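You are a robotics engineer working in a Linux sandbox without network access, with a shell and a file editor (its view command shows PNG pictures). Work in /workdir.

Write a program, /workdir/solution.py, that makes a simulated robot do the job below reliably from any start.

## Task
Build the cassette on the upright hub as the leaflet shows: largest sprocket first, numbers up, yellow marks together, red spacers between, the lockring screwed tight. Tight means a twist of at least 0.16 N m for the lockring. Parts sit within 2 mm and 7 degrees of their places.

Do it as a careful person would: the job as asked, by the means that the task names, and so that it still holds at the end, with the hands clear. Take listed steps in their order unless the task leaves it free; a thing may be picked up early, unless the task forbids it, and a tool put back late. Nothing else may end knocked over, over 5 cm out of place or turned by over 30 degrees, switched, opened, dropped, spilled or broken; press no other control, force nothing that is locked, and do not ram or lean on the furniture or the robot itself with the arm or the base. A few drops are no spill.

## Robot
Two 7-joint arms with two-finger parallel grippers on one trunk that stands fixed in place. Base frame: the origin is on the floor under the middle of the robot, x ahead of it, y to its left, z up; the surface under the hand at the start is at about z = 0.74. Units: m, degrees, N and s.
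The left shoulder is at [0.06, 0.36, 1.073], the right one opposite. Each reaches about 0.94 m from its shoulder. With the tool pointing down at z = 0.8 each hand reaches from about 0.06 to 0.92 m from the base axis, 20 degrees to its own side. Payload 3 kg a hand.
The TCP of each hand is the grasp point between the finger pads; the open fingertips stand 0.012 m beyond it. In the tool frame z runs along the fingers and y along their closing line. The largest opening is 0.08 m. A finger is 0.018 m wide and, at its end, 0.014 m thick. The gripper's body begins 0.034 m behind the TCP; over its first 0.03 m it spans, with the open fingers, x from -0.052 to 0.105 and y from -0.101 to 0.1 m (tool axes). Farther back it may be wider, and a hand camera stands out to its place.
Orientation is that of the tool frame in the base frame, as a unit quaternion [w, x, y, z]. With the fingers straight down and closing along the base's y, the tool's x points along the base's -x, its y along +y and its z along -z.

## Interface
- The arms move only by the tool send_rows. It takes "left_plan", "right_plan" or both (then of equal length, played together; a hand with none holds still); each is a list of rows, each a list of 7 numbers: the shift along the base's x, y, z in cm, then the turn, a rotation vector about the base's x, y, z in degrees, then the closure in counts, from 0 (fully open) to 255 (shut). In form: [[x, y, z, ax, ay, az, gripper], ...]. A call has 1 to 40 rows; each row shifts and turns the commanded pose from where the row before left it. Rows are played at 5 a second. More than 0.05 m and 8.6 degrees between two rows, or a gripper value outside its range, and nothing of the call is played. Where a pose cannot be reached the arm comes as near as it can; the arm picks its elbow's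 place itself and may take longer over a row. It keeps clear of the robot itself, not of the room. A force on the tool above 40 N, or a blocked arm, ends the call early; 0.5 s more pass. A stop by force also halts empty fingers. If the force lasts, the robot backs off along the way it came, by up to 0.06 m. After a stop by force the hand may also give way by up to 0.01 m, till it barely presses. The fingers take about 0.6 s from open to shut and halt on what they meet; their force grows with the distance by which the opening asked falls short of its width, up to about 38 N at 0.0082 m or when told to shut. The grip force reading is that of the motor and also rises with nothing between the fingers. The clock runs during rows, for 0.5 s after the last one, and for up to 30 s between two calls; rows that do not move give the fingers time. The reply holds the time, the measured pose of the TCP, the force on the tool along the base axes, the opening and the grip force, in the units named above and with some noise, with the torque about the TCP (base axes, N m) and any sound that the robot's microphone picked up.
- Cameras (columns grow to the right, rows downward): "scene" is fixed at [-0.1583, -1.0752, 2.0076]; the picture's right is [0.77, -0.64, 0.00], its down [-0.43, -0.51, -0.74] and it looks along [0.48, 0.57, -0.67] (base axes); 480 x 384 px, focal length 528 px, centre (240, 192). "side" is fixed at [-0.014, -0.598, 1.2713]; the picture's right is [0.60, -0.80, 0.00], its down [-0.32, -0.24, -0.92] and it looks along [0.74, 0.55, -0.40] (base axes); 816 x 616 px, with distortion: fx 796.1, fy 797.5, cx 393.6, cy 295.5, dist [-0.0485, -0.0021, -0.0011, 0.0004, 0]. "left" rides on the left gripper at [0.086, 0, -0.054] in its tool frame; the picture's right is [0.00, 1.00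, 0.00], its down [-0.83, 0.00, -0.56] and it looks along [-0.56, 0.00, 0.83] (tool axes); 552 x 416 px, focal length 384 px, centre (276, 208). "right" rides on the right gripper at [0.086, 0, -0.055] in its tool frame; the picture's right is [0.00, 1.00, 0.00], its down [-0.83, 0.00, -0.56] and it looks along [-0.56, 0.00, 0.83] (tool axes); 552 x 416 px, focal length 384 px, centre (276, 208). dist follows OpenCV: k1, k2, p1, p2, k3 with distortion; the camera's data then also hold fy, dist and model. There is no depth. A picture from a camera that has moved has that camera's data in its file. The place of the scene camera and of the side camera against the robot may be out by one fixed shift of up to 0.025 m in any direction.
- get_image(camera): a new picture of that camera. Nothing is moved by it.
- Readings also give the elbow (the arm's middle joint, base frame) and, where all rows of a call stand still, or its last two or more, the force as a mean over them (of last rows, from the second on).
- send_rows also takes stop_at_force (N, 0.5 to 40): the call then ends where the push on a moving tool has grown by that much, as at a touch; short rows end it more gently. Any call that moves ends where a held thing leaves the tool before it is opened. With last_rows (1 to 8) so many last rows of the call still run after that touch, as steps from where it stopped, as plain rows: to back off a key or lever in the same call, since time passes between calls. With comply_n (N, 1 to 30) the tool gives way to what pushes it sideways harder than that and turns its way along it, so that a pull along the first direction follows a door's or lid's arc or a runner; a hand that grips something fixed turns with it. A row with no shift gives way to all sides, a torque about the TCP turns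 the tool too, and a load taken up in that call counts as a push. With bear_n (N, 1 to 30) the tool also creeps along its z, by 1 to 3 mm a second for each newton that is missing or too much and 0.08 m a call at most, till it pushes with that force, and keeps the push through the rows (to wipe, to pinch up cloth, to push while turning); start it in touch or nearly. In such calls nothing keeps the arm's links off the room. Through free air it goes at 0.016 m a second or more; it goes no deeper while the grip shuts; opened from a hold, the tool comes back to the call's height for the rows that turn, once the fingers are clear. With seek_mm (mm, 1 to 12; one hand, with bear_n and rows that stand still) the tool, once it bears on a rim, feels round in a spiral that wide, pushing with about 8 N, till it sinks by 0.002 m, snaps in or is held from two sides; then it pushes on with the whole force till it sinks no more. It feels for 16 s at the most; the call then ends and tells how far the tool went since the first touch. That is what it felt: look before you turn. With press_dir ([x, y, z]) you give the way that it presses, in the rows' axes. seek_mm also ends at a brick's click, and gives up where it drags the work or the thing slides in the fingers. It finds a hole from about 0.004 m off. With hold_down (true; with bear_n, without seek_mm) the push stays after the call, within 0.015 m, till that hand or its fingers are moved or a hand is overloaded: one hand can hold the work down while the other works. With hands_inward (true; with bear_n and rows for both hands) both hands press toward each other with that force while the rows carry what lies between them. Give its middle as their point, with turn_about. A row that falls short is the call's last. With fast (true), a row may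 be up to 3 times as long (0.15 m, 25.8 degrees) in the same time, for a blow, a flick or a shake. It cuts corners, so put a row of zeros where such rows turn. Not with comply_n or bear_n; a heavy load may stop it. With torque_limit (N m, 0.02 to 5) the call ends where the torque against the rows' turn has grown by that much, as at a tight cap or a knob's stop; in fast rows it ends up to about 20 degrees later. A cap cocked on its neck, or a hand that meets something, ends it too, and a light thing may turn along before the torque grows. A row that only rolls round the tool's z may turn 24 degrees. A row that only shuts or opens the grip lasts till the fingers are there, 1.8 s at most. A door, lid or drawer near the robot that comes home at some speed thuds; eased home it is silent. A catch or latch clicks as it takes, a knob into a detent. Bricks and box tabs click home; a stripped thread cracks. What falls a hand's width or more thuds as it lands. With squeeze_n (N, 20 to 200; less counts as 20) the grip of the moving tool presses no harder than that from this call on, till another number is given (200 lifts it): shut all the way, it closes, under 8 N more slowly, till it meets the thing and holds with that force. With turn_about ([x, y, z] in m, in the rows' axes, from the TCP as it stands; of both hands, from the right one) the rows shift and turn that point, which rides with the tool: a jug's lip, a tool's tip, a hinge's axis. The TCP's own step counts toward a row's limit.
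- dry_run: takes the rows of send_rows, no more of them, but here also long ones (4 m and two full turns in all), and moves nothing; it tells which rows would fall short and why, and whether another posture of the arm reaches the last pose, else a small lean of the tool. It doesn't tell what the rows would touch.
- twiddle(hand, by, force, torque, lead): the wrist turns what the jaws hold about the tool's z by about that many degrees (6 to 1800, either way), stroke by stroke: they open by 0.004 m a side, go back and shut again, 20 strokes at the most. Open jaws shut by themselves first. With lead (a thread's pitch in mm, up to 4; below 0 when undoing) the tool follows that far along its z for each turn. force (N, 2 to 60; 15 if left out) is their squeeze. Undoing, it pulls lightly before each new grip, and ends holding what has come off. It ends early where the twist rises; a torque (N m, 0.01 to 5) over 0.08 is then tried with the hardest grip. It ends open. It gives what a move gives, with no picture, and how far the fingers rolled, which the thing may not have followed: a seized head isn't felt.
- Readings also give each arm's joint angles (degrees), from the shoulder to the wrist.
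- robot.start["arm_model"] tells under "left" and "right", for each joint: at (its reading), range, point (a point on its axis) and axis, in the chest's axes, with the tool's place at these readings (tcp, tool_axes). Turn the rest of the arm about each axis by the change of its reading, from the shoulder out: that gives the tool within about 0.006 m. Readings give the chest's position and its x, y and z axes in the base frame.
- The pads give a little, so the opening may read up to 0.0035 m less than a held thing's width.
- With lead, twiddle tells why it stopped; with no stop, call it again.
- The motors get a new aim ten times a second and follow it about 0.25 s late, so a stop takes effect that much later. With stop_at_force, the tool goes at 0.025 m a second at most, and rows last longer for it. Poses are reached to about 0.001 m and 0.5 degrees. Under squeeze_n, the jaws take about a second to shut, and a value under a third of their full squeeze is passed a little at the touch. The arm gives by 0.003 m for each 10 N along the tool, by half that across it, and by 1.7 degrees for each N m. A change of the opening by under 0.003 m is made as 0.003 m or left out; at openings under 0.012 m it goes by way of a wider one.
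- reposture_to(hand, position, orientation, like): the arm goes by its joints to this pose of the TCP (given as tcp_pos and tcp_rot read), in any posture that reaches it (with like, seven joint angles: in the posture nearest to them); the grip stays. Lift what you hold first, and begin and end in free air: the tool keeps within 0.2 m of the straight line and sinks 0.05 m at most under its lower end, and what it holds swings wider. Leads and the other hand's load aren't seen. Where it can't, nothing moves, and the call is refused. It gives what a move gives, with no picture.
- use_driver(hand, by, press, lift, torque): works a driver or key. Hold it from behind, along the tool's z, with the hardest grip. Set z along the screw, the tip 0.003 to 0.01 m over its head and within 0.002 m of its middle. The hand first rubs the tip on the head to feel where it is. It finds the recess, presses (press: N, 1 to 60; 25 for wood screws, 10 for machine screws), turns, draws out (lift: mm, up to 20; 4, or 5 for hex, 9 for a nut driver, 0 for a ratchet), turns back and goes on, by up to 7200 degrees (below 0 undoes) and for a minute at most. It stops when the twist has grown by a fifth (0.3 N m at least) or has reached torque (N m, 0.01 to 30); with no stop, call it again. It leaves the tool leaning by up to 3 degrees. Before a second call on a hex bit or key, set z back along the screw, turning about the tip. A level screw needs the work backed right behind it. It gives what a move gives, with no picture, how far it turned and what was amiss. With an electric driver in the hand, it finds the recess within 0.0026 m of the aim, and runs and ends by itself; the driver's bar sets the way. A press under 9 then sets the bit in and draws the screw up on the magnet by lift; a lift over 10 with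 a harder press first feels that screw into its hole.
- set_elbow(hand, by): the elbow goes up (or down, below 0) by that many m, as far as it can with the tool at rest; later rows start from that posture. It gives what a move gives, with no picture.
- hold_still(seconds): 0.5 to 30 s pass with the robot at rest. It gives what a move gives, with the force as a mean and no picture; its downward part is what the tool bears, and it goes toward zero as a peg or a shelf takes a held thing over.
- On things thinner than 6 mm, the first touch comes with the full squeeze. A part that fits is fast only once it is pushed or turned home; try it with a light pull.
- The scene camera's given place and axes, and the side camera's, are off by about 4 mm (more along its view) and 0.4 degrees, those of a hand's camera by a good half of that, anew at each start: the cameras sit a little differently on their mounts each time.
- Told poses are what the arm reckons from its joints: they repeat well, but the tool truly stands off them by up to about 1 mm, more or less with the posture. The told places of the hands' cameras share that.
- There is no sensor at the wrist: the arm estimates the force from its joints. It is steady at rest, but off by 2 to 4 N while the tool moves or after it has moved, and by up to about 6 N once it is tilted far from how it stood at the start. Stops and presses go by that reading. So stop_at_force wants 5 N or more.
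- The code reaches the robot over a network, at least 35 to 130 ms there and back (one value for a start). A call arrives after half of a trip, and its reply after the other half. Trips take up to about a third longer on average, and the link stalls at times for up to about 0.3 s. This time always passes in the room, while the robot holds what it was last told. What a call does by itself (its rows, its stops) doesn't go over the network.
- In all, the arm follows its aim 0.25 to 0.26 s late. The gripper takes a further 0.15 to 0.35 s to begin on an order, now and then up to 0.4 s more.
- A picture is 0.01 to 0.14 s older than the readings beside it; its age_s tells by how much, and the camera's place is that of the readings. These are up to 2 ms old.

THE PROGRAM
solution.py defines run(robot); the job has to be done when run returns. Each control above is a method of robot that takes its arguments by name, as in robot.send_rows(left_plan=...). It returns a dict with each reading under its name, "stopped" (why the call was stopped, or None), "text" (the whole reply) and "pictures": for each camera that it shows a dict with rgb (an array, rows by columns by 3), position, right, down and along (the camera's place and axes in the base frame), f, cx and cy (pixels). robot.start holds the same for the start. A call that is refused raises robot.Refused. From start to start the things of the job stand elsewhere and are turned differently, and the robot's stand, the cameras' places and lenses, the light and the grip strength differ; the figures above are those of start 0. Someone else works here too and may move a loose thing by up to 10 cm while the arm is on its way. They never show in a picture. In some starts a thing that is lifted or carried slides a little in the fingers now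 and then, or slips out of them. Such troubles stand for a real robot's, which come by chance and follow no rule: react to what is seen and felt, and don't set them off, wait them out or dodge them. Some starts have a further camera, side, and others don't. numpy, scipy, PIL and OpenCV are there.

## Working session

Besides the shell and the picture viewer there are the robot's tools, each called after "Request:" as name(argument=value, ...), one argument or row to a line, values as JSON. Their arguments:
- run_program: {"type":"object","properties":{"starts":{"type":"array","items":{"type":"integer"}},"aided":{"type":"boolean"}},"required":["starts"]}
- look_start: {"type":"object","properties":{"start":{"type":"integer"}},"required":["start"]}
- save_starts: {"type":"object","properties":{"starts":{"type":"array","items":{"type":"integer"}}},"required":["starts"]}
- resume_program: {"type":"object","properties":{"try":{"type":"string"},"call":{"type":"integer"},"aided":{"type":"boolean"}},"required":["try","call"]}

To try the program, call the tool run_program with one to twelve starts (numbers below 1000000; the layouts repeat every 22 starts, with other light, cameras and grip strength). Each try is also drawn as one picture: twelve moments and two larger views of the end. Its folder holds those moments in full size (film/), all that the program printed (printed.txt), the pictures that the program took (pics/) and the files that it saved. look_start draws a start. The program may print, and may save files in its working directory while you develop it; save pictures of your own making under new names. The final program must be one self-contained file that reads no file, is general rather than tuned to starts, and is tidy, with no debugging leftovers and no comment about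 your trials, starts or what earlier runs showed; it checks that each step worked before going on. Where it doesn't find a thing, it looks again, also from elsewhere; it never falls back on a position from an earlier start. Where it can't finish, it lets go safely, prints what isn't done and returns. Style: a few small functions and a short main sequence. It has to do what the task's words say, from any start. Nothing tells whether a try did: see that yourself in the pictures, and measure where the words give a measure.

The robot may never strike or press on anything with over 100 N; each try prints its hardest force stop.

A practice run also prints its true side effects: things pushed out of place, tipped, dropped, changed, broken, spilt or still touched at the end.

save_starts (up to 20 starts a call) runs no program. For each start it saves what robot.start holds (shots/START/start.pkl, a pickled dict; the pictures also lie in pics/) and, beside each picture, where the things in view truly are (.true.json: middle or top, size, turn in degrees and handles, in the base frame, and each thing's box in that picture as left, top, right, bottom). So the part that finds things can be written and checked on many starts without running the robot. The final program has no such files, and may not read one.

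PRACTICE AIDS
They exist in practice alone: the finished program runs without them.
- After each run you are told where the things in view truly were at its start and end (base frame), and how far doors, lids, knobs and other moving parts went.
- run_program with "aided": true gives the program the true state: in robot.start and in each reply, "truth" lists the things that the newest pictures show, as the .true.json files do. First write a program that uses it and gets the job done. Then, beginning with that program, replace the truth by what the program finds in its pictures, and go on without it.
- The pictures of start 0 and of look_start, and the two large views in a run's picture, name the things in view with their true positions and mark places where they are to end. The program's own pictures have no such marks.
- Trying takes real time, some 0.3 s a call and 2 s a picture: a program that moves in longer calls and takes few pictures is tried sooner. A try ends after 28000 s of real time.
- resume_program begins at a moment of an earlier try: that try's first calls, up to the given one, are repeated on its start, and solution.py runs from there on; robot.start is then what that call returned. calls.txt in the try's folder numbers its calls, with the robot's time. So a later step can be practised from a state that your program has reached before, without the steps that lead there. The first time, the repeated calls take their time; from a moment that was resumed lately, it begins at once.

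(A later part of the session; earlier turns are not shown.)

```bash
cd /workdir; cat src/a_geometry.py src/b_vision.py
```

```text
"""Builds the cassette on the upright hub and screws the lockring tight.

Sprockets that are wider than the jaws are tipped on their posts and pinched by their faces;
the other parts are taken across their diameter. Every part is measured before it is gripped,
again over the hub, and once more on the stack. Lengths are in m, angles in degrees.
"""
from functools import lru_cache

import cv2
import numpy as np
from scipy.ndimage import map_coordinates
from scipy.optimize import least_squares
from scipy.spatial.transform import Rotation

TEETH = (28, 26, 24, 22, 20, 18, 16, 14, 12)
UP = np.array([0.0, 0.0, 1.0])
FINGERTIP = 0.012       # how far the fingers reach beyond the TCP
WIDE_OPEN = 0.08
SPLINE_RADIUS = 0.0173
AXLE_RISE = 0.003       # the axle's end stands this far over the splines


class Setback(Exception):
    """A step did not work out."""


# ---------------------------------------------------------------- geometry

def sin(angle):
    return np.sin(np.radians(angle))


def cos(angle):
    return np.cos(np.radians(angle))


def wrap(angle):
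    return (angle + 180) % 360 - 180


def heading(angle):
    """Level unit vector(s) at this azimuth."""
    return np.stack([cos(angle), sin(angle), np.zeros_like(angle, float)], -1)


def azimuth(vector):
    return np.degrees(np.arctan2(vector[1], vector[0]))


def turn(axis, angle):
    return Rotation.from_rotvec(np.asarray(axis, float) * angle, degrees=True)


def frame(y, z):
    return Rotation.from_matrix(np.column_stack([np.cross(y, z), y, z]))


class Pose:
    """A place and an orientation. A part's origin is the middle of its top face, x its mark."""

    def __init__(self, at, rot=Rotation.identity()):
        self.at, self.rot = np.array(at, float), rot
        self.x, self.y, self.z = rot.as_matrix().T
        self.tilt = np.degrees(np.arccos(np.clip(self.z[2], -1, 1)))

    def __matmul__(self, other):
        return Pose(self.place(other.at), self.rot * other.rot)

    def __add__(self, shift):
        return Pose(self.at + shift, self.rot)

    def __sub__(self, shift):
        return Pose(self.at - shift, self.rot)

    def inv(self):
        return Pose(-self.rot.inv().apply(self.at), self.rot.inv())

    def place(self, points):
        return self.at + np.asarray(points) @ self.rot.as_matrix().T

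    def turned(self, axis, angle, about=None):
        about, rot = self.at if about is None else about, turn(axis, angle)
        return Pose(about + rot.apply(self.at - about), rot * self.rot)


# ---------------------------------------------------------------- pictures

class View:
    """A hand camera's picture, with the camera's place corrected by its measured mount."""

    def __init__(self, picture, mount, hub=None):
        self.hub = hub
        axes = np.column_stack([picture['right'], picture['down'], picture['along']])
        self.told = Pose(picture['position'], Rotation.from_matrix(axes))
        self.focal, self.middle = picture['f'], np.array([picture['cx'], picture['cy']]) - 0.5
        red, green, blue = cv2.split(cv2.GaussianBlur(np.float32(picture['rgb']), (0, 0), 0.6))
        light = (red + green + blue) / 3
        self.shades = {'light': light, 'red': np.maximum(red - 1.3 * green, 0), 'blue': blue - red,
                       'yellow': np.maximum(np.minimum(red, green) - 1.4 * blue, 0),
                       'not green': 200 * np.minimum(red + blue - 2 * green, 0) / (light + 10)}
        self.size = np.array(red.shape[::-1])
        self.set_mount(mount)

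    def set_mount(self, mount):
        camera = self.told @ Pose(mount[:3], Rotation.from_rotvec(mount[3:6]))
        self.at, self.axes = camera.at, camera.rot.as_matrix()

    def project(self, points):
        seen = (points - self.at) @ self.axes
        return self.middle + self.focal * seen[..., :2] / np.maximum(seen[..., 2:], 1e-3)

    def slope(self, points, normals):
        """Pixels by which the points' images move along the normals, per metre of shift."""
        seen = (points - self.at) @ self.axes
        depthward = -np.sum(normals * seen[:, :2], 1) / seen[:, 2]
        return (self.focal / seen[:, 2:] * np.c_[normals, depthward]) @ self.axes.T

    def sample(self, shade, points):
        pixels = self.project(points)
        return map_coordinates(self.shades[shade], [pixels[..., 1], pixels[..., 0]], order=1, mode='nearest')

    def shows(self, points):
        pixels = self.project(points)
        return np.all((pixels > 4) & (pixels < self.size - 5), -1)

    def behind_hub(self, points):
        if self.hub is None:
            return np.zeros(len(points), bool)
        start, ray = points - self.hub.at + UP * AXLE_RISE, self.at - points
        nearest = -np.sum(start[:, :2] * ray[:, :2], 1) / np.sum(ray[:, :2] ** 2, 1)
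        passing = start + ray * np.minimum(np.maximum(nearest, 0), -start[:, 2] / ray[:, 2])[:, None]
        return (start[:, 2] < 0) & (np.hypot(passing[:, 0], passing[:, 1]) < SPLINE_RADIUS)


def mm_grid(half):
    """Points one millimetre apart on a square in the plane z = 0."""
    steps = np.arange(-round(half * 1000), round(half * 1000) + 1) / 1000
    x, y = np.meshgrid(steps, steps)
    return np.stack([x, y, 0 * x], -1)


def band(radii, inner, outer):
    inside = (radii >= inner) & (radii <= outer)
    return inside / inside.sum()


def arc(radius, first, last, count, outward):
    """Edge points on a circle, with the directions that point out of the material."""
    radial = heading(np.linspace(first, last, count))
    return np.c_[radius * radial, outward * radial]


class Ring:
    """A flat round part, known by one shade that sets it off from what lies round it."""

    def __init__(self, name, shade, bore, radius, thickness):
        self.name, self.shade, self.bore, self.radius, self.thickness = name, shade, bore, radius, thickness
        self.outline = self.draw_outline()
        grid = mm_grid(radius + 0.006)
        self.kernel = self.draw_kernel(np.hypot(grid[..., 0], grid[..., 1]), azimuth(grid.transpose(2, 0, 1)))

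    def draw_outline(self):
        circles = [(self.radius, 1), (self.bore, -1)] if self.bore else [(self.radius, 1)]
        return np.vstack([arc(radius, 0, 354, 60, outward) for radius, outward in circles])

    def draw_kernel(self, radii, angles):
        around = band(radii, self.radius + 0.002, self.radius + 0.005)
        if self.bore:
            around = (around + band(radii, self.bore - 0.006, self.bore - 0.002)) / 2
        return band(radii, self.bore, self.radius) - around

    def response(self, flat):
        return cv2.filter2D(flat, -1, np.float32(self.kernel), borderType=cv2.BORDER_REPLICATE)

    def orient(self, view, pose, response):
        return pose


class Sprocket(Ring):
    """A toothed plate, known by the number of its teeth and turned by its yellow mark."""

    def __init__(self, teeth):
        self.teeth, self.pitch_radius = teeth, 0.00635 / sin(180 / teeth)
        super().__init__(f'sprocket {teeth}', 'light', 0.0175, self.pitch_radius + 0.0024, 0.0018)

    def draw_outline(self):
        seat, flank = np.array([10, 30, 50]), np.array([0.0005, 0.0017, 0.0029, 0.0041])
        roller = np.array([self.pitch_radius, 0, 0])
        tip = self.pitch_radius + 0.0033
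        half = np.vstack([np.c_[roller + 0.004 * heading(180 - seat), heading(-seat)],
                          np.c_[roller + 0.004 * heading(114) + np.outer(flank, heading(24)), np.tile(heading(-66), (4, 1))],
                          np.r_[tip * heading(180 / self.teeth - 0.017 / tip), heading(180 / self.teeth)]])
        gap = np.vstack([half, half * [1, -1, 1, 1, -1, 1]]).reshape(-1, 3)
        edges = [turn(UP, 90 + 360 * k / self.teeth).apply(gap).reshape(-1, 6) for k in range(self.teeth)]
        rim = self.pitch_radius - (0.0097 if self.teeth > 20 else 0.0087)
        for window in range(60, 360, 60) if self.teeth >= 20 else ():
            edges += [arc(0.0245, window - 16, window + 16, 8, 1), arc(rim, window - 17, window + 17, 10, -1)]
            for side in (-1, 1):
                spoke = np.outer(np.linspace(0.0265, rim - 0.002, 4), heading(window + side * 20.85))
                edges.append(np.c_[spoke, np.tile(heading(window - side * 69.15), (4, 1))])
        return np.vstack(edges)

    def draw_kernel(self, radii, angles):
        teeth = band(radii, self.pitch_radius - 0.003, self.pitch_radius + 0.002)
        return -teeth * np.exp(1j * self.teeth * np.radians(angles - 90))

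    def response(self, flat):
        real, imaginary = (cv2.filter2D(flat, -1, np.float32(part), borderType=cv2.BORDER_REPLICATE)
                           for part in (self.kernel.real, self.kernel.imag))
        return real + 1j * imaginary

    def orient(self, view, pose, response):
        turns = (np.degrees(np.angle(response)) + 360 * np.arange(self.teeth)) / self.teeth
        reach = min(0.023, self.pitch_radius - 0.0055)
        patch = heading(turns[:, None] + np.linspace(-9, 9, 7))[:, :, None] * np.linspace(0.0175, reach, 4)[:, None]
        yellow = view.sample('yellow', pose.place(patch)).mean((1, 2))
        yellow[np.abs(wrap(turns)).argmin()] += 15      # a hidden mark is taken to be where it was expected
        return pose.turned(pose.z, turns[yellow.argmax()])


SPROCKETS = [Sprocket(teeth) for teeth in TEETH]
SPACER = Ring('spacer', 'red', 0.0176, 0.0205, 0.0025)
LOCKRING = Ring('lockring', 'not green', 0, 0.0202, 0.004)
AXLE = Ring('axle', 'light', 0, 0.0085, 0)


def matches(view, part, plane, reach, count=1):
    """The likeliest poses of the part within reach of the plane's origin, with their scores."""
    grid = mm_grid(reach + part.radius + 0.006)
    points = plane.place(grid)
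    response = part.response(view.sample(part.shade, points))
    score = np.abs(response) if np.iscomplexobj(response) else response.copy()
    score *= view.shows(points) & (np.linalg.norm(grid, axis=-1) <= reach)
    found = []
    for _ in range(count):
        best = np.unravel_index(score.argmax(), score.shape)
        found.append((score[best], part.orient(view, Pose(points[best], plane.rot), response[best])))
        score[np.linalg.norm(grid - grid[best], axis=-1) < part.radius] = 0
    return found


def find_edges(view, part, pose, reach):
    """Looks along the outline's normals for edges: points, image normals, offsets in pixels."""
    points, outward = pose.place(part.outline[:, :3]), pose.rot.apply(part.outline[:, 3:])
    to_camera = view.at - points
    wall_shows = np.sum(to_camera * outward, 1) > 0.05 * np.linalg.norm(to_camera, axis=1)
    points = points - np.outer(wall_shows, pose.z) * part.thickness
    usable = view.shows(points) & ~view.behind_hub(points) & ~(wall_shows & isinstance(part, Sprocket))
    points, outward = points[usable], outward[usable]
    pixels = view.project(points)
    along = view.project(points + 1e-4 * np.cross(pose.z, outward)) - pixels
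    normals = along[:, ::-1] * [-1, 1] / (np.linalg.norm(along, axis=1, keepdims=True) + 1e-12)
    normals *= np.sign(np.sum(normals * (view.project(points + 1e-4 * outward) - pixels), 1))[:, None]
    steps = np.arange(-reach - 1, reach + 1.01, 0.25)
    lines = pixels[:, None] + normals[:, None] * steps[:, None]
    profile = map_coordinates(view.shades[part.shade], [lines[..., 1], lines[..., 0]], order=1, mode='nearest')
    drop = profile[:, :-4] - profile[:, 4:]
    if isinstance(part, Sprocket):
        drop *= np.sign(profile[:, :1] - profile[:, -1:])
    peak, row = drop[:, 2:-2].argmax(1) + 2, np.arange(len(drop))
    before, at, after = drop[row, peak - 2], drop[row, peak], drop[row, peak + 2]
    offsets = steps[peak + 2] + 0.5 * np.clip(0.5 * (before - after) / (before - 2 * at + after - 1e-9), -1, 1)
    return points, normals, np.where(at > 5, offsets, 50)


def refine(view, part, pose, play, lean):
    """Fits the outline to the picture: the pose, and the share of the outline that agrees.

    play and lean tell how well the height and the tilt are known beforehand. The seventh unknown
    is the amount by which blur swells the part's image.
    """
    spread = np.r_[0.01, 0.01, play, np.radians([lean, lean, 5]), 0.3]
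    moved, misfit = np.zeros(7), np.zeros(0)
    for reach in (6, 5, 4, 3, 2, 2, 1.5, 1.5):
        points, normals, offsets = find_edges(view, part, pose, reach)
        offsets, slope = offsets - moved[6], view.slope(points, normals)
        jacobian, step = np.c_[slope, np.cross(points - pose.at, slope), np.ones(len(points))], np.zeros(7)
        for _ in range(4):
            weights = 1 / ((0.2 * reach) ** 2 + (offsets - jacobian @ step) ** 2)
            step = np.linalg.solve(jacobian.T @ (jacobian * weights[:, None]) + np.diag(spread ** -2),
                                   jacobian.T @ (weights * offsets) - moved / spread ** 2)
        moved, misfit = moved + step, offsets - jacobian @ step
        pose = Pose(pose.at + step[:3], Rotation.from_rotvec(step[3:6]) * pose.rot)
    return pose, np.sum(np.abs(misfit) < 0.6) / max(len(misfit), 0.3 * len(part.outline))


def measure(view, part, planes, reach=0.012, play=0.003, lean=4):
    """The best fit of the part near any of the planes: its pose and its quality."""
    found = sorted((matches(view, part, plane, reach)[0] for plane in planes), key=lambda match: -match[0])
    return max((refine(view, part, pose, play, lean) for _, pose in found[:3]), key=lambda fit: fit[1])
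```

```bash
cd /workdir; cat src/c_hand.py src/d_find.py
```

```text
# ---------------------------------------------------------------- hands

CAMERA_AT, CAMERA_LOOKS = np.array([0.086, 0, -0.054]), np.array([-0.5614, 0, 0.8275])
TRAVEL_HEIGHT = 0.97
CASSETTE_HULL = np.vstack([radius * heading(np.arange(0, 360, 10)) - UP * depth for radius, depth in ((0.059, 0.037), (0.027, 0))])


def downward(side, lean):
    """Fingers down, the camera toward the azimuth `side`, the fingers leaning that way by `lean`."""
    return frame(heading(side - 90), sin(lean) * heading(side) - cos(lean) * UP)


def at_least(pose, height):
    return pose + UP * max(0, height - pose.at[2])


class Hand:
    """One arm with its gripper and camera. `hub` is the axle's end as this arm has measured it."""

    def __init__(self, robot, side):
        self.robot, self.side, self.outward = robot, side, 1 if side == 'left' else -1
        self.reading, self.opening, self.mount, self.hub = robot.start, WIDE_OPEN, np.zeros(6), None
        self.shoulder = np.array([0.06, 0.36 * self.outward, 1.073])
        self.home, self.home_joints = Pose([0.58, 0.36 * self.outward, 1.05], downward(45 * self.outward, 0)), None

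    @property
    def pose(self):
        return Pose(self.reading[f'{self.side}_tcp_pos'], Rotation.from_quat(np.roll(self.reading[f'{self.side}_tcp_rot'], -1)))

    @property
    def width(self):
        return self.reading[f'{self.side}_gripper_width']

    def stances(self, *sides_and_leans):
        """Downward orientations, the camera's side counted outward from straight ahead."""
        return [downward(side * self.outward, lean) for side, lean in sides_and_leans]

    def edgewise(self, direction, pitch):
        """Fingers toward the azimuth `direction` and down by `pitch`, one over the other, camera outward."""
        ahead = heading(direction)
        return frame(self.outward * (sin(pitch) * ahead + cos(pitch) * UP), cos(pitch) * ahead - sin(pitch) * UP)

    def rows(self, poses, step, swing):
        closure, rows, last = 255 * (1 - self.opening / WIDE_OPEN), [], self.pose
        for pose in poses:
            shift, twist = pose.at - last.at, (pose.rot * last.rot.inv()).as_rotvec(degrees=True)
            count = int(max(np.linalg.norm(shift) / step, np.linalg.norm(twist) / swing)) + 1
            rows += [np.r_[shift * 100 / count, twist / count, closure].tolist()] * count
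            last = pose
        return rows

    def play(self, rows, **options):
        for first in range(0, len(rows), 40):
            self.reading = self.robot.send_rows(**{f'{self.side}_plan': rows[first:first + 40]}, **options)
            if self.reading['stopped']:
                break

    def move(self, *poses, step=0.04, **options):
        """Goes through the poses in straight lines; tells whether it came to the last."""
        self.play(self.rows([*poses, poses[-1]], step, 8), **options)
        miss = poses[-1].inv() @ self.pose
        if np.linalg.norm(miss.at) > 0.0015 or miss.rot.magnitude() > 0.02: log('   MISS', self.side, (self.pose.at - poses[-1].at) * 1000, np.degrees(miss.rot.magnitude()), self.pose.at * 1000, self.reading[self.side + '_joint angles'])
        return not self.reading['stopped'] and np.linalg.norm(miss.at) < 0.004 and miss.rot.magnitude() < 0.04

    def go(self, *poses, **options):
        if not self.move(*poses, **options):
            raise Setback(f'the {self.side} hand was held up')

    def reaches(self, *poses):
        return 'short' not in self.robot.dry_run(**{f'{self.side}_plan': self.rows(poses, 4, 360)})['text']

    def clears_hub(self, tool):
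        """Whether the gripper's body, at this pose, is clear of the hub with a whole cassette on it."""
        if self.hub is None:
            return True
        x, y, z = tool.inv().place(self.hub.at + CASSETTE_HULL).T
        return not np.any((z < -0.024) & (x > -0.06) & (x < 0.115) & (np.abs(y) < 0.11))

    def route(self, goal):
        """The way to the goal over the top of everything on the table."""
        return at_least(self.pose, TRAVEL_HEIGHT), at_least(goal, TRAVEL_HEIGHT), goal

    def grip(self, opening, **options):
        self.opening = float(np.clip(opening, 0, WIDE_OPEN))
        self.play(self.rows([self.pose] * 7, 1, 8), **options)

    def seek(self, force, reach):
        """Presses what is held down and feels round for the fit, then pushes it home."""
        self.play(self.rows([self.pose] * 5, 1, 8), bear_n=force, seek_mm=reach, press_dir=[0, 0, -1])

    def look(self):
        return View(self.robot.get_image(camera=self.side)['pictures'][self.side], self.mount, self.hub)

    def look_at(self, target, distance, orientations):
        """A picture with the target in its middle, from the first orientation that is free and in reach."""
        for rot in orientations:
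            goal = Pose(target - rot.apply(distance * CAMERA_LOOKS + CAMERA_AT), rot)
            if self.clears_hub(goal) and self.reaches(*self.route(goal)) and self.move(*self.route(goal)):
                return self.look()
        return None

    def reposture(self, goal, joints):
        try:
            self.reading = self.robot.reposture_to(hand=self.side, position=goal.at.tolist(), like=joints,
                                                   orientation=np.roll(goal.rot.as_quat(), 1).tolist())
        except self.robot.Refused as refusal:
            raise Setback(f'the {self.side} arm cannot change its posture: {refusal}')

    def park(self):
        """Goes home and takes up the posture that the arm first had there."""
        self.move(at_least(self.pose, self.home.at[2]), self.home)
        joints = self.reading[f'{self.side}_joint angles']
        self.home_joints = self.home_joints or joints
        if np.abs(np.subtract(joints, self.home_joints)).max() > 20:
            self.reposture(self.home, self.home_joints)


# ---------------------------------------------------------------- finding things

TABLE, MAT, POST = 0.74, 0.75, 0.774        # heights that the searches begin from
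HUB_HEIGHT = 0.162
COLLAR = 0.005                              # length of the lockring's thread


def spot(view, part, at, reach):
    """All the places near `at` where the picture shows such a part lying level, with their quality."""
    for floor in (TABLE + COLLAR,) if part is LOCKRING else (POST, MAT):
        plane = Pose([at[0], at[1], floor + part.thickness])
        for _, guess in matches(view, part, plane, reach, 6 if part is SPACER else 2):
            pose, quality = refine(view, part, guess, 0.001 if part is LOCKRING else 0.005, 4)
            if quality > 0.65 and pose.tilt < 8:
                yield quality, part, pose


def calibrate(hand, sprocket, pose):
    """Finds how the camera sits on the hand from pictures of one sprocket taken all round."""
    sightings = []
    for side, lean, distance in ((0, -10, 0.16), (0, 28, 0.14), (45, 10, 0.13), (90, -10, 0.14), (90, 25, 0.16),
                                 (135, 10, 0.2), (175, 25, 0.14), (175, -10, 0.16), (90, 8, 0.22)):
        view = hand.look_at(pose.at, distance, hand.stances((side, lean)))
        seen, quality = measure(view, sprocket, [pose]) if view else (None, 0)
        if quality > 0.7:
            points, normals, offsets = find_edges(view, sprocket, seen, 1.5)
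            good = np.abs(offsets) < 1
            sightings.append((view, seen.inv().place(points[good]), normals[good],
                              np.sum(view.project(points[good]) * normals[good], 1) + offsets[good]))

    def misfit(unknowns):
        plate = Pose(pose.at + unknowns[6:9], turn(UP, azimuth(pose.x) + np.degrees(unknowns[9])))
        for view, *_ in sightings:
            view.set_mount(unknowns[:6])
        return np.concatenate([np.sum(view.project(plate.place(points)) * normals, 1) + unknowns[10] - edges
                               for view, points, normals, edges in sightings])

    if len(sightings) < 7:
        return False
    fit = least_squares(misfit, np.zeros(11), loss='soft_l1', f_scale=0.3, x_scale=[1e-3] * 3 + [1e-2] * 3 + [1e-3] * 3 + [1e-2, 1])
    log('calibrate', hand.side, len(sightings), fit.x[:3] * 1000, np.degrees(fit.x[3:6]), np.percentile(np.abs(fit.fun), [50, 95]), (pose.at + fit.x[6:9]) * 1000)
    if np.percentile(np.abs(fit.fun), 95) > 2:
        return False
    hand.mount = fit.x[:6]
    return True


def blue_plate(view, at):
    """The middle of the hub's blue stand, if the picture shows all of it."""
    points = Pose([at[0], at[1], TABLE + 0.006]).place(mm_grid(0.25))
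    blue = view.sample('blue', points) * view.shows(points)
    mask = cv2.morphologyEx(np.uint8(blue > 0.65 * np.percentile(blue, 99.7)), cv2.MORPH_OPEN, np.ones((5, 5)))
    if not mask.any():
        return None
    (column, row), sides, _ = cv2.minAreaRect(cv2.findNonZero(mask))
    return points[round(row), round(column)] if np.allclose(sorted(sides), (80, 110), atol=15) else None


def crossing(views, points):
    """Where the lines of sight from the cameras to the points meet."""
    rays = [(point - view.at) / np.linalg.norm(point - view.at) for view, point in zip(views, points)]
    across = [np.eye(3) - np.outer(ray, ray) for ray in rays]
    return np.linalg.solve(sum(across), sum(matrix @ view.at for matrix, view in zip(across, views)))


def groove_azimuth(view, top):
    """The direction of the hub's yellow groove, from the yellow on its rim."""
    angles = np.arange(0, 360, 0.25)
    rim = top - UP * AXLE_RISE + heading(angles)[:, None] * np.linspace(0.015, 0.0158, 3)[:, None]
    yellow = view.sample('yellow', rim).mean(1)
    log('groove', azimuth(heading(angles[yellow > yellow.max() / 2]).mean(0)), (yellow > yellow.max() / 2).sum() / 4, yellow.max())
    return azimuth(heading(angles[yellow > yellow.max() / 2]).mean(0))


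def locate_hub(hand):
    """Measures the axle's end, with x toward the yellow groove, slantwise from several sides."""
    views, ends, guess = [], [], hand.hub.at
    for stances in ([(0, 5), (0, 12)], [(0, 58)], [(70, 0), (50, 10), (30, 10)], [(130, -8), (160, -8)], [(-20, 8), (-10, 15)]):
        view = hand.look_at(guess, 0.16, hand.stances(*stances))
        end, quality = measure(view, AXLE, [Pose(guess)], reach=0.025, play=0.001, lean=0.01) if view else (None, 0)
        log('axle', end and end.at * 1000, quality)
        if quality > 0.7:
            views.append(view)
            ends.append(end.at)
            guess = end.at
    if len(views) < 3:
        raise Setback('the end of the hub was not made out')
    grooves = [groove_azimuth(view, end) for view, end in zip(views, ends)]
    hand.hub = Pose(crossing(views, ends), turn(UP, grooves[0] + np.median(wrap(np.array(grooves) - grooves[0]))))
    log('hub', hand.hub)


class Bench:
    """The two hands, where the loose parts were last seen, and what is on the hub."""

    def __init__(self, robot):
        self.hands = [Hand(robot, 'left'), Hand(robot, 'right')]
        self.loose, self.stack = [], []

    def other(self, hand):
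        return self.hands[hand is self.hands[0]]

    def survey(self):
        """Looks over the whole table, each hand over its own half."""
        sightings = []
        for hand in self.hands:
            for x, y in (0.8, 0.3), (0.66, 0.36), (0.66, 0.18), (0.72, 0.0):
                at = np.array([x, y * hand.outward, POST])
                view = hand.look_at(at, 0.34, hand.stances((0, 12), (0, 22), (0, 32)))
                if not view:
                    continue
                for part in SPROCKETS + [SPACER, LOCKRING]:
                    sightings += spot(view, part, at, 0.27)
                stand = blue_plate(view, at)
                for each in self.hands:
                    if stand is not None and not each.hub:
                        each.hub = Pose([stand[0], stand[1], TABLE + HUB_HEIGHT])
            hand.park()
        self.loose = []
        for quality, part, pose in sorted(sightings, key=lambda sighting: -sighting[0]):
            if all(np.linalg.norm((pose.at - other.at)[:2]) > 0.025 for _, other in self.loose):
                self.loose.append((part, pose))
                log(part.name, pose, quality)

    def prepare(self):
        """Finds the parts, the cameras' mounts and the hub."""
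        for hand in self.hands:
            hand.park()
        self.survey()
        if not self.hands[0].hub:
            raise Setback('the hub was not found')
        for hand in self.hands:
            handy = hand.hub.at + [-0.08, 0.28 * hand.outward, 0]
            targets = sorted((item for item in self.loose if item[0] in SPROCKETS[:7]), key=lambda item: np.linalg.norm(item[1].at - handy))
            if not any(calibrate(hand, *target) for target in targets[:3]):
                raise Setback(f'the {hand.side} camera could not be measured')
            locate_hub(hand)
            hand.park()
```

```bash
cd /workdir; cat src/e_pick.py src/f_fit.py src/z_dev.py x2.py mk.py dev.py sh.py
```

```text
# ---------------------------------------------------------------- taking parts

PINCH_PITCH, PINCH_DEPTH = 62, 0.014


def leaning_planes(sprocket, at):
    """The planes in which a sprocket near `at` may lie: level, or with one side up on its post."""
    tilt = np.degrees(np.arcsin((POST - MAT - 0.0013) / sprocket.radius))
    flat = Pose([at[0], at[1], POST + sprocket.thickness])
    return [flat] + [flat.turned(heading(side + 90), tilt) + UP * 0.002 for side in range(0, 360, 6)]


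def inspect(hand, sprocket, pose):
    """Measures a big sprocket from close by."""
    view = hand.look_at(pose.at, 0.17, [hand.edgewise(azimuth(-pose.x), pitch) for pitch in (90, 80, 70, 60)])
    pose, quality = measure(view, sprocket, leaning_planes(sprocket, pose.at), reach=0.035) if view else (None, 0)
    log('inspect', sprocket.name, pose, quality)
    if quality < 0.6:
        raise Setback(f'{sprocket.name} is not where it was')
    return pose


def tip_over(hand, sprocket, pose):
    """Pushes the marked side up and over with one finger, till the far side rests on the mat."""
    ahead, opening = heading(azimuth(-pose.x)), 0.055
    rim = Pose(pose.at - UP * sprocket.thickness - ahead * sprocket.radius, hand.edgewise(azimuth(ahead), 72))
    touch = rim @ Pose([0, hand.outward * opening / 2, -0.001])
    hand.opening = opening
    hand.go(touch - ahead * 0.004 + UP * 0.04)
    hand.go(touch - ahead * 0.004, step=0.01)
    push = ((0.001, 0), (0.003, 0.006), (0.008, 0.01), (0.012, 0.012), (0.004, 0.02))
    for forward, up in push:
        hand.move(touch + ahead * forward + UP * up, step=0.002)
    hand.go(touch + ahead * 0.004 + UP * 0.06)


def pinch(hand, sprocket, pose):
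    """Takes a leaning sprocket by its high rim and swings it up on its foot into line with the fingers."""
    ahead = heading(azimuth(pose.z))
    uphill = sin(pose.tilt) * UP - cos(pose.tilt) * ahead
    foot, hinge = pose.at - pose.z * sprocket.thickness - uphill * sprocket.radius, np.cross(UP, ahead)

    def gap(tilt):
        return (PINCH_DEPTH * sin(PINCH_PITCH - tilt) + sprocket.thickness) / cos(PINCH_PITCH - tilt)

    def station(tilt):
        rim = foot + turn(hinge, tilt - pose.tilt).apply(2 * sprocket.radius * uphill)
        return Pose(rim, hand.edgewise(azimuth(ahead), PINCH_PITCH)) @ Pose([0, hand.outward * gap(tilt) / 2, PINCH_DEPTH - FINGERTIP])

    start = station(pose.tilt)
    hand.opening = gap(pose.tilt) + 0.008
    hand.go(start - start.z * 0.05, start - start.z * 0.02)
    hand.go(start, step=0.004)
    hand.grip(0, squeeze_n=20)
    hand.move(*(station(tilt) for tilt in np.linspace(pose.tilt, PINCH_PITCH, 5)[1:]), step=0.003)
    hand.move(station(PINCH_PITCH) + UP * 0.03, step=0.01, squeeze_n=200)
    return station(PINCH_PITCH).inv() @ pose.turned(hinge, PINCH_PITCH - pose.tilt, foot)


def take_by_faces(hand, sprocket, pose):
    """Picks up a sprocket that is too wide for the jaws; gives its pose in the hand."""
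    pose = inspect(hand, sprocket, pose)
    if pose.tilt < 10:
        tip_over(hand, sprocket, pose)
        pose = inspect(hand, sprocket, pose)
    if pose.tilt < 10:
        raise Setback(f'{sprocket.name} did not tip')
    return pinch(hand, sprocket, pose)


FLATS = np.arange(36, 157, 20)      # directions from the mark across which a sprocket lies flat in the jaws


def level(pose):
    return Pose(pose.at, turn(UP, azimuth(pose.x)))


def plan_grip(hand, part, pose, depth):
    """A grip across the part, leaning as little as it can, that suits both its place and the hub."""
    away = azimuth(hand.hub.at - hand.shoulder)
    sides = sorted(np.r_[FLATS + 90, FLATS - 90], key=lambda side: abs(wrap(side + azimuth(hand.hub.x) - away - 20 * hand.outward)))
    for lean in range(0, 20, 3):
        for side in sides:
            slant = lean * np.sign(cos(side + azimuth(hand.hub.x) - away))
            grip = Pose(-UP * part.thickness / 2, downward(side, slant)) @ Pose(UP * (depth - part.thickness / 2 - FINGERTIP))
            pick, place = level(pose) @ grip, hand.hub @ grip + heading(away) * 0.008
            if hand.clears_hub(pick) and hand.reaches(*hand.route(pick), at_least(pick, TRAVEL_HEIGHT), place, place - UP * 0.03):
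                log('grip', part.name, 'side', round(wrap(side + azimuth(hand.hub.x))), 'lean', slant)
                return grip
    raise Setback(f'{part.name} is out of reach')


def take_across(hand, part, pose, depth):
    """Picks a part up by its rim, the fingertips `depth` under its top face; gives its pose in the hand."""
    if not isinstance(part, Sprocket):
        pose = Pose(pose.at, hand.hub.rot)
    grip = plan_grip(hand, part, pose, depth)
    hand.opening = min(2 * part.radius + 0.016, WIDE_OPEN)
    hand.go(*hand.route(level(pose) @ grip + UP * 0.05))
    pose, quality = measure(hand.look(), part, [pose], reach=0.02, play=0.0003 if part is LOCKRING else 0.003)
    log('take', part.name, pose, quality)
    if quality < 0.55:
        raise Setback(f'{part.name} is not where it was')
    goal = level(pose) @ grip
    hand.go(goal + UP * 0.008, step=0.02)
    hand.go(goal, step=0.002, stop_at_force=10)
    log('  miss', (hand.pose.at - goal.at) * 1000)
    hand.grip(0, squeeze_n=200)
    hand.go(goal + UP * 0.01, goal + UP * 0.03, step=0.005)
    log('  width', hand.width)
    if abs(hand.width - 2 * part.radius) > 0.005:
        raise Setback(f'{part.name} did not come with the hand')
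    return grip.inv()


# ---------------------------------------------------------------- building the stack

FIRST_SEAT = 0.0382         # from the axle's end down to the shoulder that bears the stack
FINGER_THICKNESS = 0.014
WRIST_OVER = [45, 48, -12, 100, -135, 60, 70]       # joint angles with the wrist above a level tool


def seat_height(stack):
    """The height of the top of these parts on the hub, from the axle's end."""
    return sum(part.thickness for part in stack) - FIRST_SEAT


def sight(eyes, hand, part, hold):
    """Measures the held part and the axle in one picture: the part's pose in the hand, and the hub's pose."""
    view, expected = eyes.look(), hand.pose @ hold
    planes = [expected.turned(hand.pose.y, angle) for angle in (0, -7, 7)]
    pose, quality = measure(view, part, planes, reach=0.015)
    end, shown = measure(view, AXLE, [eyes.hub], reach=0.003, play=0.0002, lean=0.01)
    log('  sight rel', (pose.at - end.at) * 1000, 'yaw', round(wrap(azimuth(pose.x) - azimuth(eyes.hub.x)), 1), 'tilt', round(pose.tilt, 1), round(azimuth(pose.z)), round(quality, 2),
        'axle', (end.at - eyes.hub.at) * 1000, round(shown, 2), 'moved', (expected.inv() @ pose).at * 1000)
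    if quality < 0.35:
        raise Setback(f'{part.name} is not in the hand')
    return hand.pose.inv() @ pose, Pose(end.at, eyes.hub.rot) if shown > 0.6 else eyes.hub


def centre(eyes, hand, part, hold, height):
    """Brings the held part level over the hub, mark to groove, its top at this height."""
    for _ in range(4):
        hold, hub = sight(eyes, hand, part, hold)
        error = (hub + UP * height).inv() @ hand.pose @ hold
        if np.hypot(*error.at[:2]) < 0.0007 and abs(error.at[2]) < 0.002 and error.rot.magnitude() < 0.02:
            break
        hand.move((hub + UP * height) @ hold.inv(), step=0.004)
    return hold, hub


def thread_on(eyes, hand, part, hold, release):
    """Lowers the held part onto the splines till its top is at the height `release`."""
    on_rim = part.thickness - AXLE_RISE
    for _ in range(4):
        hold, hub = centre(eyes, hand, part, hold, on_rim + 0.002)
        if not hand.move((hub + UP * max(release, on_rim - 0.005)) @ hold.inv(), step=0.002, stop_at_force=10):
            hand.seek(8, 3)
        reached = hub.inv() @ hand.pose @ (hold if eyes is hand else sight(eyes, hand, part, hold)[0])
        log('  reached', reached.at * 1000, 'release', release)
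        if reached.at[2] < max(release + 0.001, on_rim - 0.003):
            hand.move(hand.pose - UP * (reached.at[2] - release), step=0.004, stop_at_force=10)
            return
        hand.move(hand.pose + UP * 0.006)
    raise Setback(f'{part.name} does not go onto the splines')


def watch_hub(eyes):
    view = eyes.look_at(eyes.hub.at, 0.2, eyes.stances((0, 10), (0, 16), (30, 10), (60, -5), (0, 25)))
    if not view:
        raise Setback('the hub cannot be watched')
    return view


def put_on_by_faces(bench, hand, sprocket, hold):
    """Threads a pinched sprocket on under the other hand's camera, and draws the fingers out sideways."""
    eyes = bench.other(hand)
    goal = (eyes.hub + UP * 0.012) @ hold.inv()
    hand.go(at_least(hand.pose, 1.0), Pose([0.65, 0.25 * hand.outward, 1.08], hand.pose.rot))
    hand.reposture(Pose([0.65, goal.at[1], 1.08], goal.rot), WRIST_OVER)
    hand.go(*hand.route(goal))
    log(hand.reading[hand.side + '_joint angles'])
    watch_hub(eyes)
    room = FINGER_THICKNESS + 0.004 if bench.stack else 0.001
    thread_on(eyes, hand, sprocket, hold, seat_height(bench.stack + [sprocket]) + room - SPACER.thickness * bool(bench.stack))
    hand.grip(0.006)
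    hand.go(hand.pose - hand.pose.z * 0.03, step=0.004)
    on_stack(eyes.look(), eyes, sprocket, bench.stack)
    eyes.park()
    hand.go(hand.pose - hand.pose.z * 0.03, Pose([0.65, goal.at[1], 1.08], goal.rot))
    hand.reposture(hand.home, hand.home_joints)


def put_on_across(bench, hand, part, hold):
    """Threads a part on under the hand's own camera and lets it go just over its seat."""
    hand.go(*hand.route((hand.hub + UP * (part.thickness + 0.004 + COLLAR * (part is LOCKRING))) @ hold.inv()))
    grip = hold.inv()
    corner = FINGERTIP * -grip.z[2] + 0.009 * abs(grip.x[2]) - grip.at[2]
    below = part.thickness + SPACER.thickness * (part is not SPACER)
    thread_on(hand, hand, part, hold, seat_height(bench.stack + [part]) + max(0, corner - below + 0.0005))
    hand.grip(2 * part.radius + 0.008)
    hand.go(hand.pose + UP * 0.05, step=0.01)
    on_stack(hand.look(), hand, part, bench.stack)


def on_stack(view, eyes, part, stack):
    """Where the part is on the hub, from its proper place."""
    seat = eyes.hub + UP * seat_height(stack + [part])
    rises = np.arange(0, eyes.hub.at[2] - seat.at[2] + 0.005, 0.005)
    pose, quality = measure(view, part, [seat + UP * rise for rise in rises], reach=0.004)
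    log('SEAT', part.name, (pose.at - seat.at) * 1000, 'yaw', round(wrap(azimuth(pose.x) - azimuth(eyes.hub.x)), 1), 'tilt', round(pose.tilt, 1), round(azimuth(pose.z)), round(quality, 2))


def fit(bench, part):
    def hand_for(pose):
        return bench.hands[int(pose.at[1] < bench.hands[0].hub.at[1])]

    item = max((item for item in bench.loose if item[0] is part), key=lambda item: abs(hand_for(item[1]).shoulder[1] - bench.hands[0].hub.at[1]))
    bench.loose.remove(item)
    hand = hand_for(item[1])
    log('=====', part.name, hand.side)
    if 2 * part.radius > WIDE_OPEN:
        put_on_by_faces(bench, hand, part, take_by_faces(hand, part, item[1]))
    else:
        put_on_across(bench, hand, part, take_across(hand, part, item[1], 0.004 if len(bench.stack) < 15 else 0.003))
        hand.park()
    bench.stack.append(part)


import pickle,base64
np.set_printoptions(suppress=True,linewidth=170,precision=2)
shots={};TRUTH=[None];NCALL=[0];LOG=open('log.txt','w')
def sp(p): return f"{(p.at*1000).round(2)} yaw {azimuth(p.x):.1f} tilt {p.tilt:.1f}@{azimuth(p.z):.0f}"
def log(*a): print(*[sp(x) if isinstance(x,Pose) else round(float(x),4) if isinstance(x,float) else x for x in a],file=LOG,flush=True)
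def look(self):
    r=self.robot.get_image(camera=self.side);pic=r['pictures'][self.side];TRUTH[0]=r.get('truth')
    shots[len(shots)]=dict(pic,rgb=None,jpg=cv2.imencode('.png',pic['rgb'])[1],mount=self.mount.copy(),side=self.side,hub=pk(self.hub),tool=pk(self.pose));LOG.write(f'[{len(shots)-1}]')
    return View(pic,self.mount,self.hub)
Hand.look=look
_play=Hand.play
def play(self,rows,**o):
    _play(self,rows,**o);l=self.reading;k=self.side
    odd=l['stopped'] or ('short' in l['text'] and l['text'].split('chest axes')[1][60:300].replace('\n',' '))
    if odd or VERBOSE or 'seek_mm' in o: log(f"   {k} t={l['clock']} {(self.pose.at*1000).round(1)} F{l[k+'_wrist_force']} w{self.width} {'SEEK' if 'seek_mm' in o else ''} {l.get(f'the {k} tool went since the first touch','')} {(odd or '').split('; the commanded')[0]}")
Hand.play=play
VERBOSE=False
def save(): pickle.dump(shots,open('shots.pkl','wb'))
PARTS={p.name:p for p in SPROCKETS+[SPACER,LOCKRING]}
def pk(p): return p and (p.at,p.rot.as_quat())
def up(p): return p and Pose(p[0],Rotation.from_quat(p[1]))
def dump(b,name):
    log('STATE',name,'clock',max(h.reading['clock'] for h in b.hands))
    pickle.dump(dict(hands=[(h.mount,pk(h.hub),h.home_joints,h.opening) for h in b.hands],loose=[(k.name,pk(p)) for k,p in b.loose],stack=[k.name for k in b.stack]),open(f'state_{name}.pkl','wb'))
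def restore(b,s):
    s=pickle.loads(base64.b64decode(s))
    for h,(m,hub,j,o) in zip(b.hands,s['hands']): h.mount,h.hub,h.home_joints,h.opening=m,up(hub),j,o
    b.loose=[(PARTS[k],up(p)) for k,p in s['loose']];b.stack=[PARTS[k] for k in s['stack']]
def tw(hand,**k):
    r=hand.reading=hand.robot.twiddle(hand=hand.side,**k);t=r['text']
    log('TW',k,hand.pose,r[hand.side+'_joint angles'][6],hand.width,r['clock'],'|',r['stopped'],'|',{k:v for k,v in r.items() if not k.startswith(('left','right','text','chest'))})
def lock(b):
    global VERBOSE
    pose=[p for k,p in b.loose if k is LOCKRING][0]
    hand=b.hands[int(b.hands[0].hub.at[1]<0)];hub=hand.hub
    hold=take_across(hand,LOCKRING,pose,.003)
    hand.go(*hand.route((hub+UP*.013)@hold.inv()));hand.look()
    VERBOSE=True
    hand.move((hub+UP*.008)@hold.inv(),step=.002)
    hand.move((hub+UP*.000)@hold.inv(),step=.001,stop_at_force=6);log('ring',hub.inv()@hand.pose@hold);hand.look()
    ring=hand.pose@hold
    hand.grip(.05);hand.go(hand.pose+UP*.03);hand.look()
    goal=Pose(np.r_[hub.at[:2],ring.at[2]+FINGERTIP-.003],downward(120*hand.outward,0))
    hand.go(goal+UP*.03,goal,step=.01);hand.look()
    for k in range(3):
        tw(hand,by=1080,force=20,torque=.25,lead=1);hand.look()
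    hand.grip(.05);hand.go(hand.pose+UP*.05);hand.look();watch_hub(hand);hand.park()
def run(robot):
  try:
    b=Bench(robot)
    if STATE: restore(b,STATE)
    else: b.prepare()
    order=[p for s in SPROCKETS for p in(s,SPACER)][:-1]
    for part in order[len(b.stack):]:
        dump(b,len(b.stack));fit(b,part)
    dump(b,len(b.stack));lock(b)
  finally: save()
import sys,glob,base64,re
s=''.join(open(f).read() for f in sorted(glob.glob('src/[a-y]_*.py')))+open('src/z_dev.py').read()+open(sys.argv[1]).read()
st=None
if len(sys.argv)>2:
    d=glob.glob(f'runs/{sys.argv[2]}*')[0];st=base64.b64encode(open(f'{d}/state_{sys.argv[3]}.pkl','rb').read())
    t=re.search(rf'STATE {sys.argv[3]} clock (\S+)',open(d+'/log.txt').read())[1];print(d,'clock',t)
    L=open(d+'/calls.txt').read().splitlines();print(*[l[:100] for l in L if t in l[:40]][:3],sep='\n')
open('solution.py','w').write(s+f'\nSTATE={st!r}\n');compile(s,'s','exec')
import pickle,time,glob,json
for f in sorted(glob.glob('src/[ab]_*.py')): exec(open(f).read())
from lib0 import sheet
np.set_printoptions(suppress=True,linewidth=170)
MOUNT0={'left':np.r_[np.array([-1.2,-0.59,1.11])/1000,np.radians([-0.03,0.05,-0.2])],'right':np.r_[np.array([0.77,1.94,2.44])/1000,np.radians([0.06,0.07,0.04])]}
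def load(r):
    s=pickle.load(open(glob.glob(f'runs/{r}*')[0]+'/shots.pkl','rb'))
    for p in s.values():
        if 'jpg' in p: p['rgb']=cv2.imdecode(p['jpg'],1)
    return s
def sp(p): return f"{(p.at*1000).round(2)} yaw {azimuth(p.x):.1f} tilt {p.tilt:.1f}@{azimuth(p.z):.0f}"
S={s.teeth:s for s in SPROCKETS}
def overlay(pic,v,items,k=2):
    im=cv2.resize(pic['rgb'],None,fx=k,fy=k,interpolation=cv2.INTER_CUBIC)
    for part,pose in items:
        pts,nr,off=find_edges(v,part,pose,1.5)
        for (x,y),o in zip((v.project(pts)+.5)*k,off): cv2.circle(im,(int(x),int(y)),1,(0,255,0) if abs(o)<.6 else (255,0,255),-1)
        x,y=(v.project(pose.place([.02,0,0]))+.5)*k;cv2.circle(im,(int(x),int(y)),4,(0,0,255),1)
    return im
from dev import *
import sys
s=load(sys.argv[1]);names=[int(k) for k in sys.argv[2:]]
ims=[s[k]['rgb'].copy() for k in names]
for k,i in zip(names,ims): cv2.putText(i,str(k),(5,25),0,.8,(255,255,0),2)
sheet(ims,2 if len(ims)<5 else 3,'v/a.png')
```

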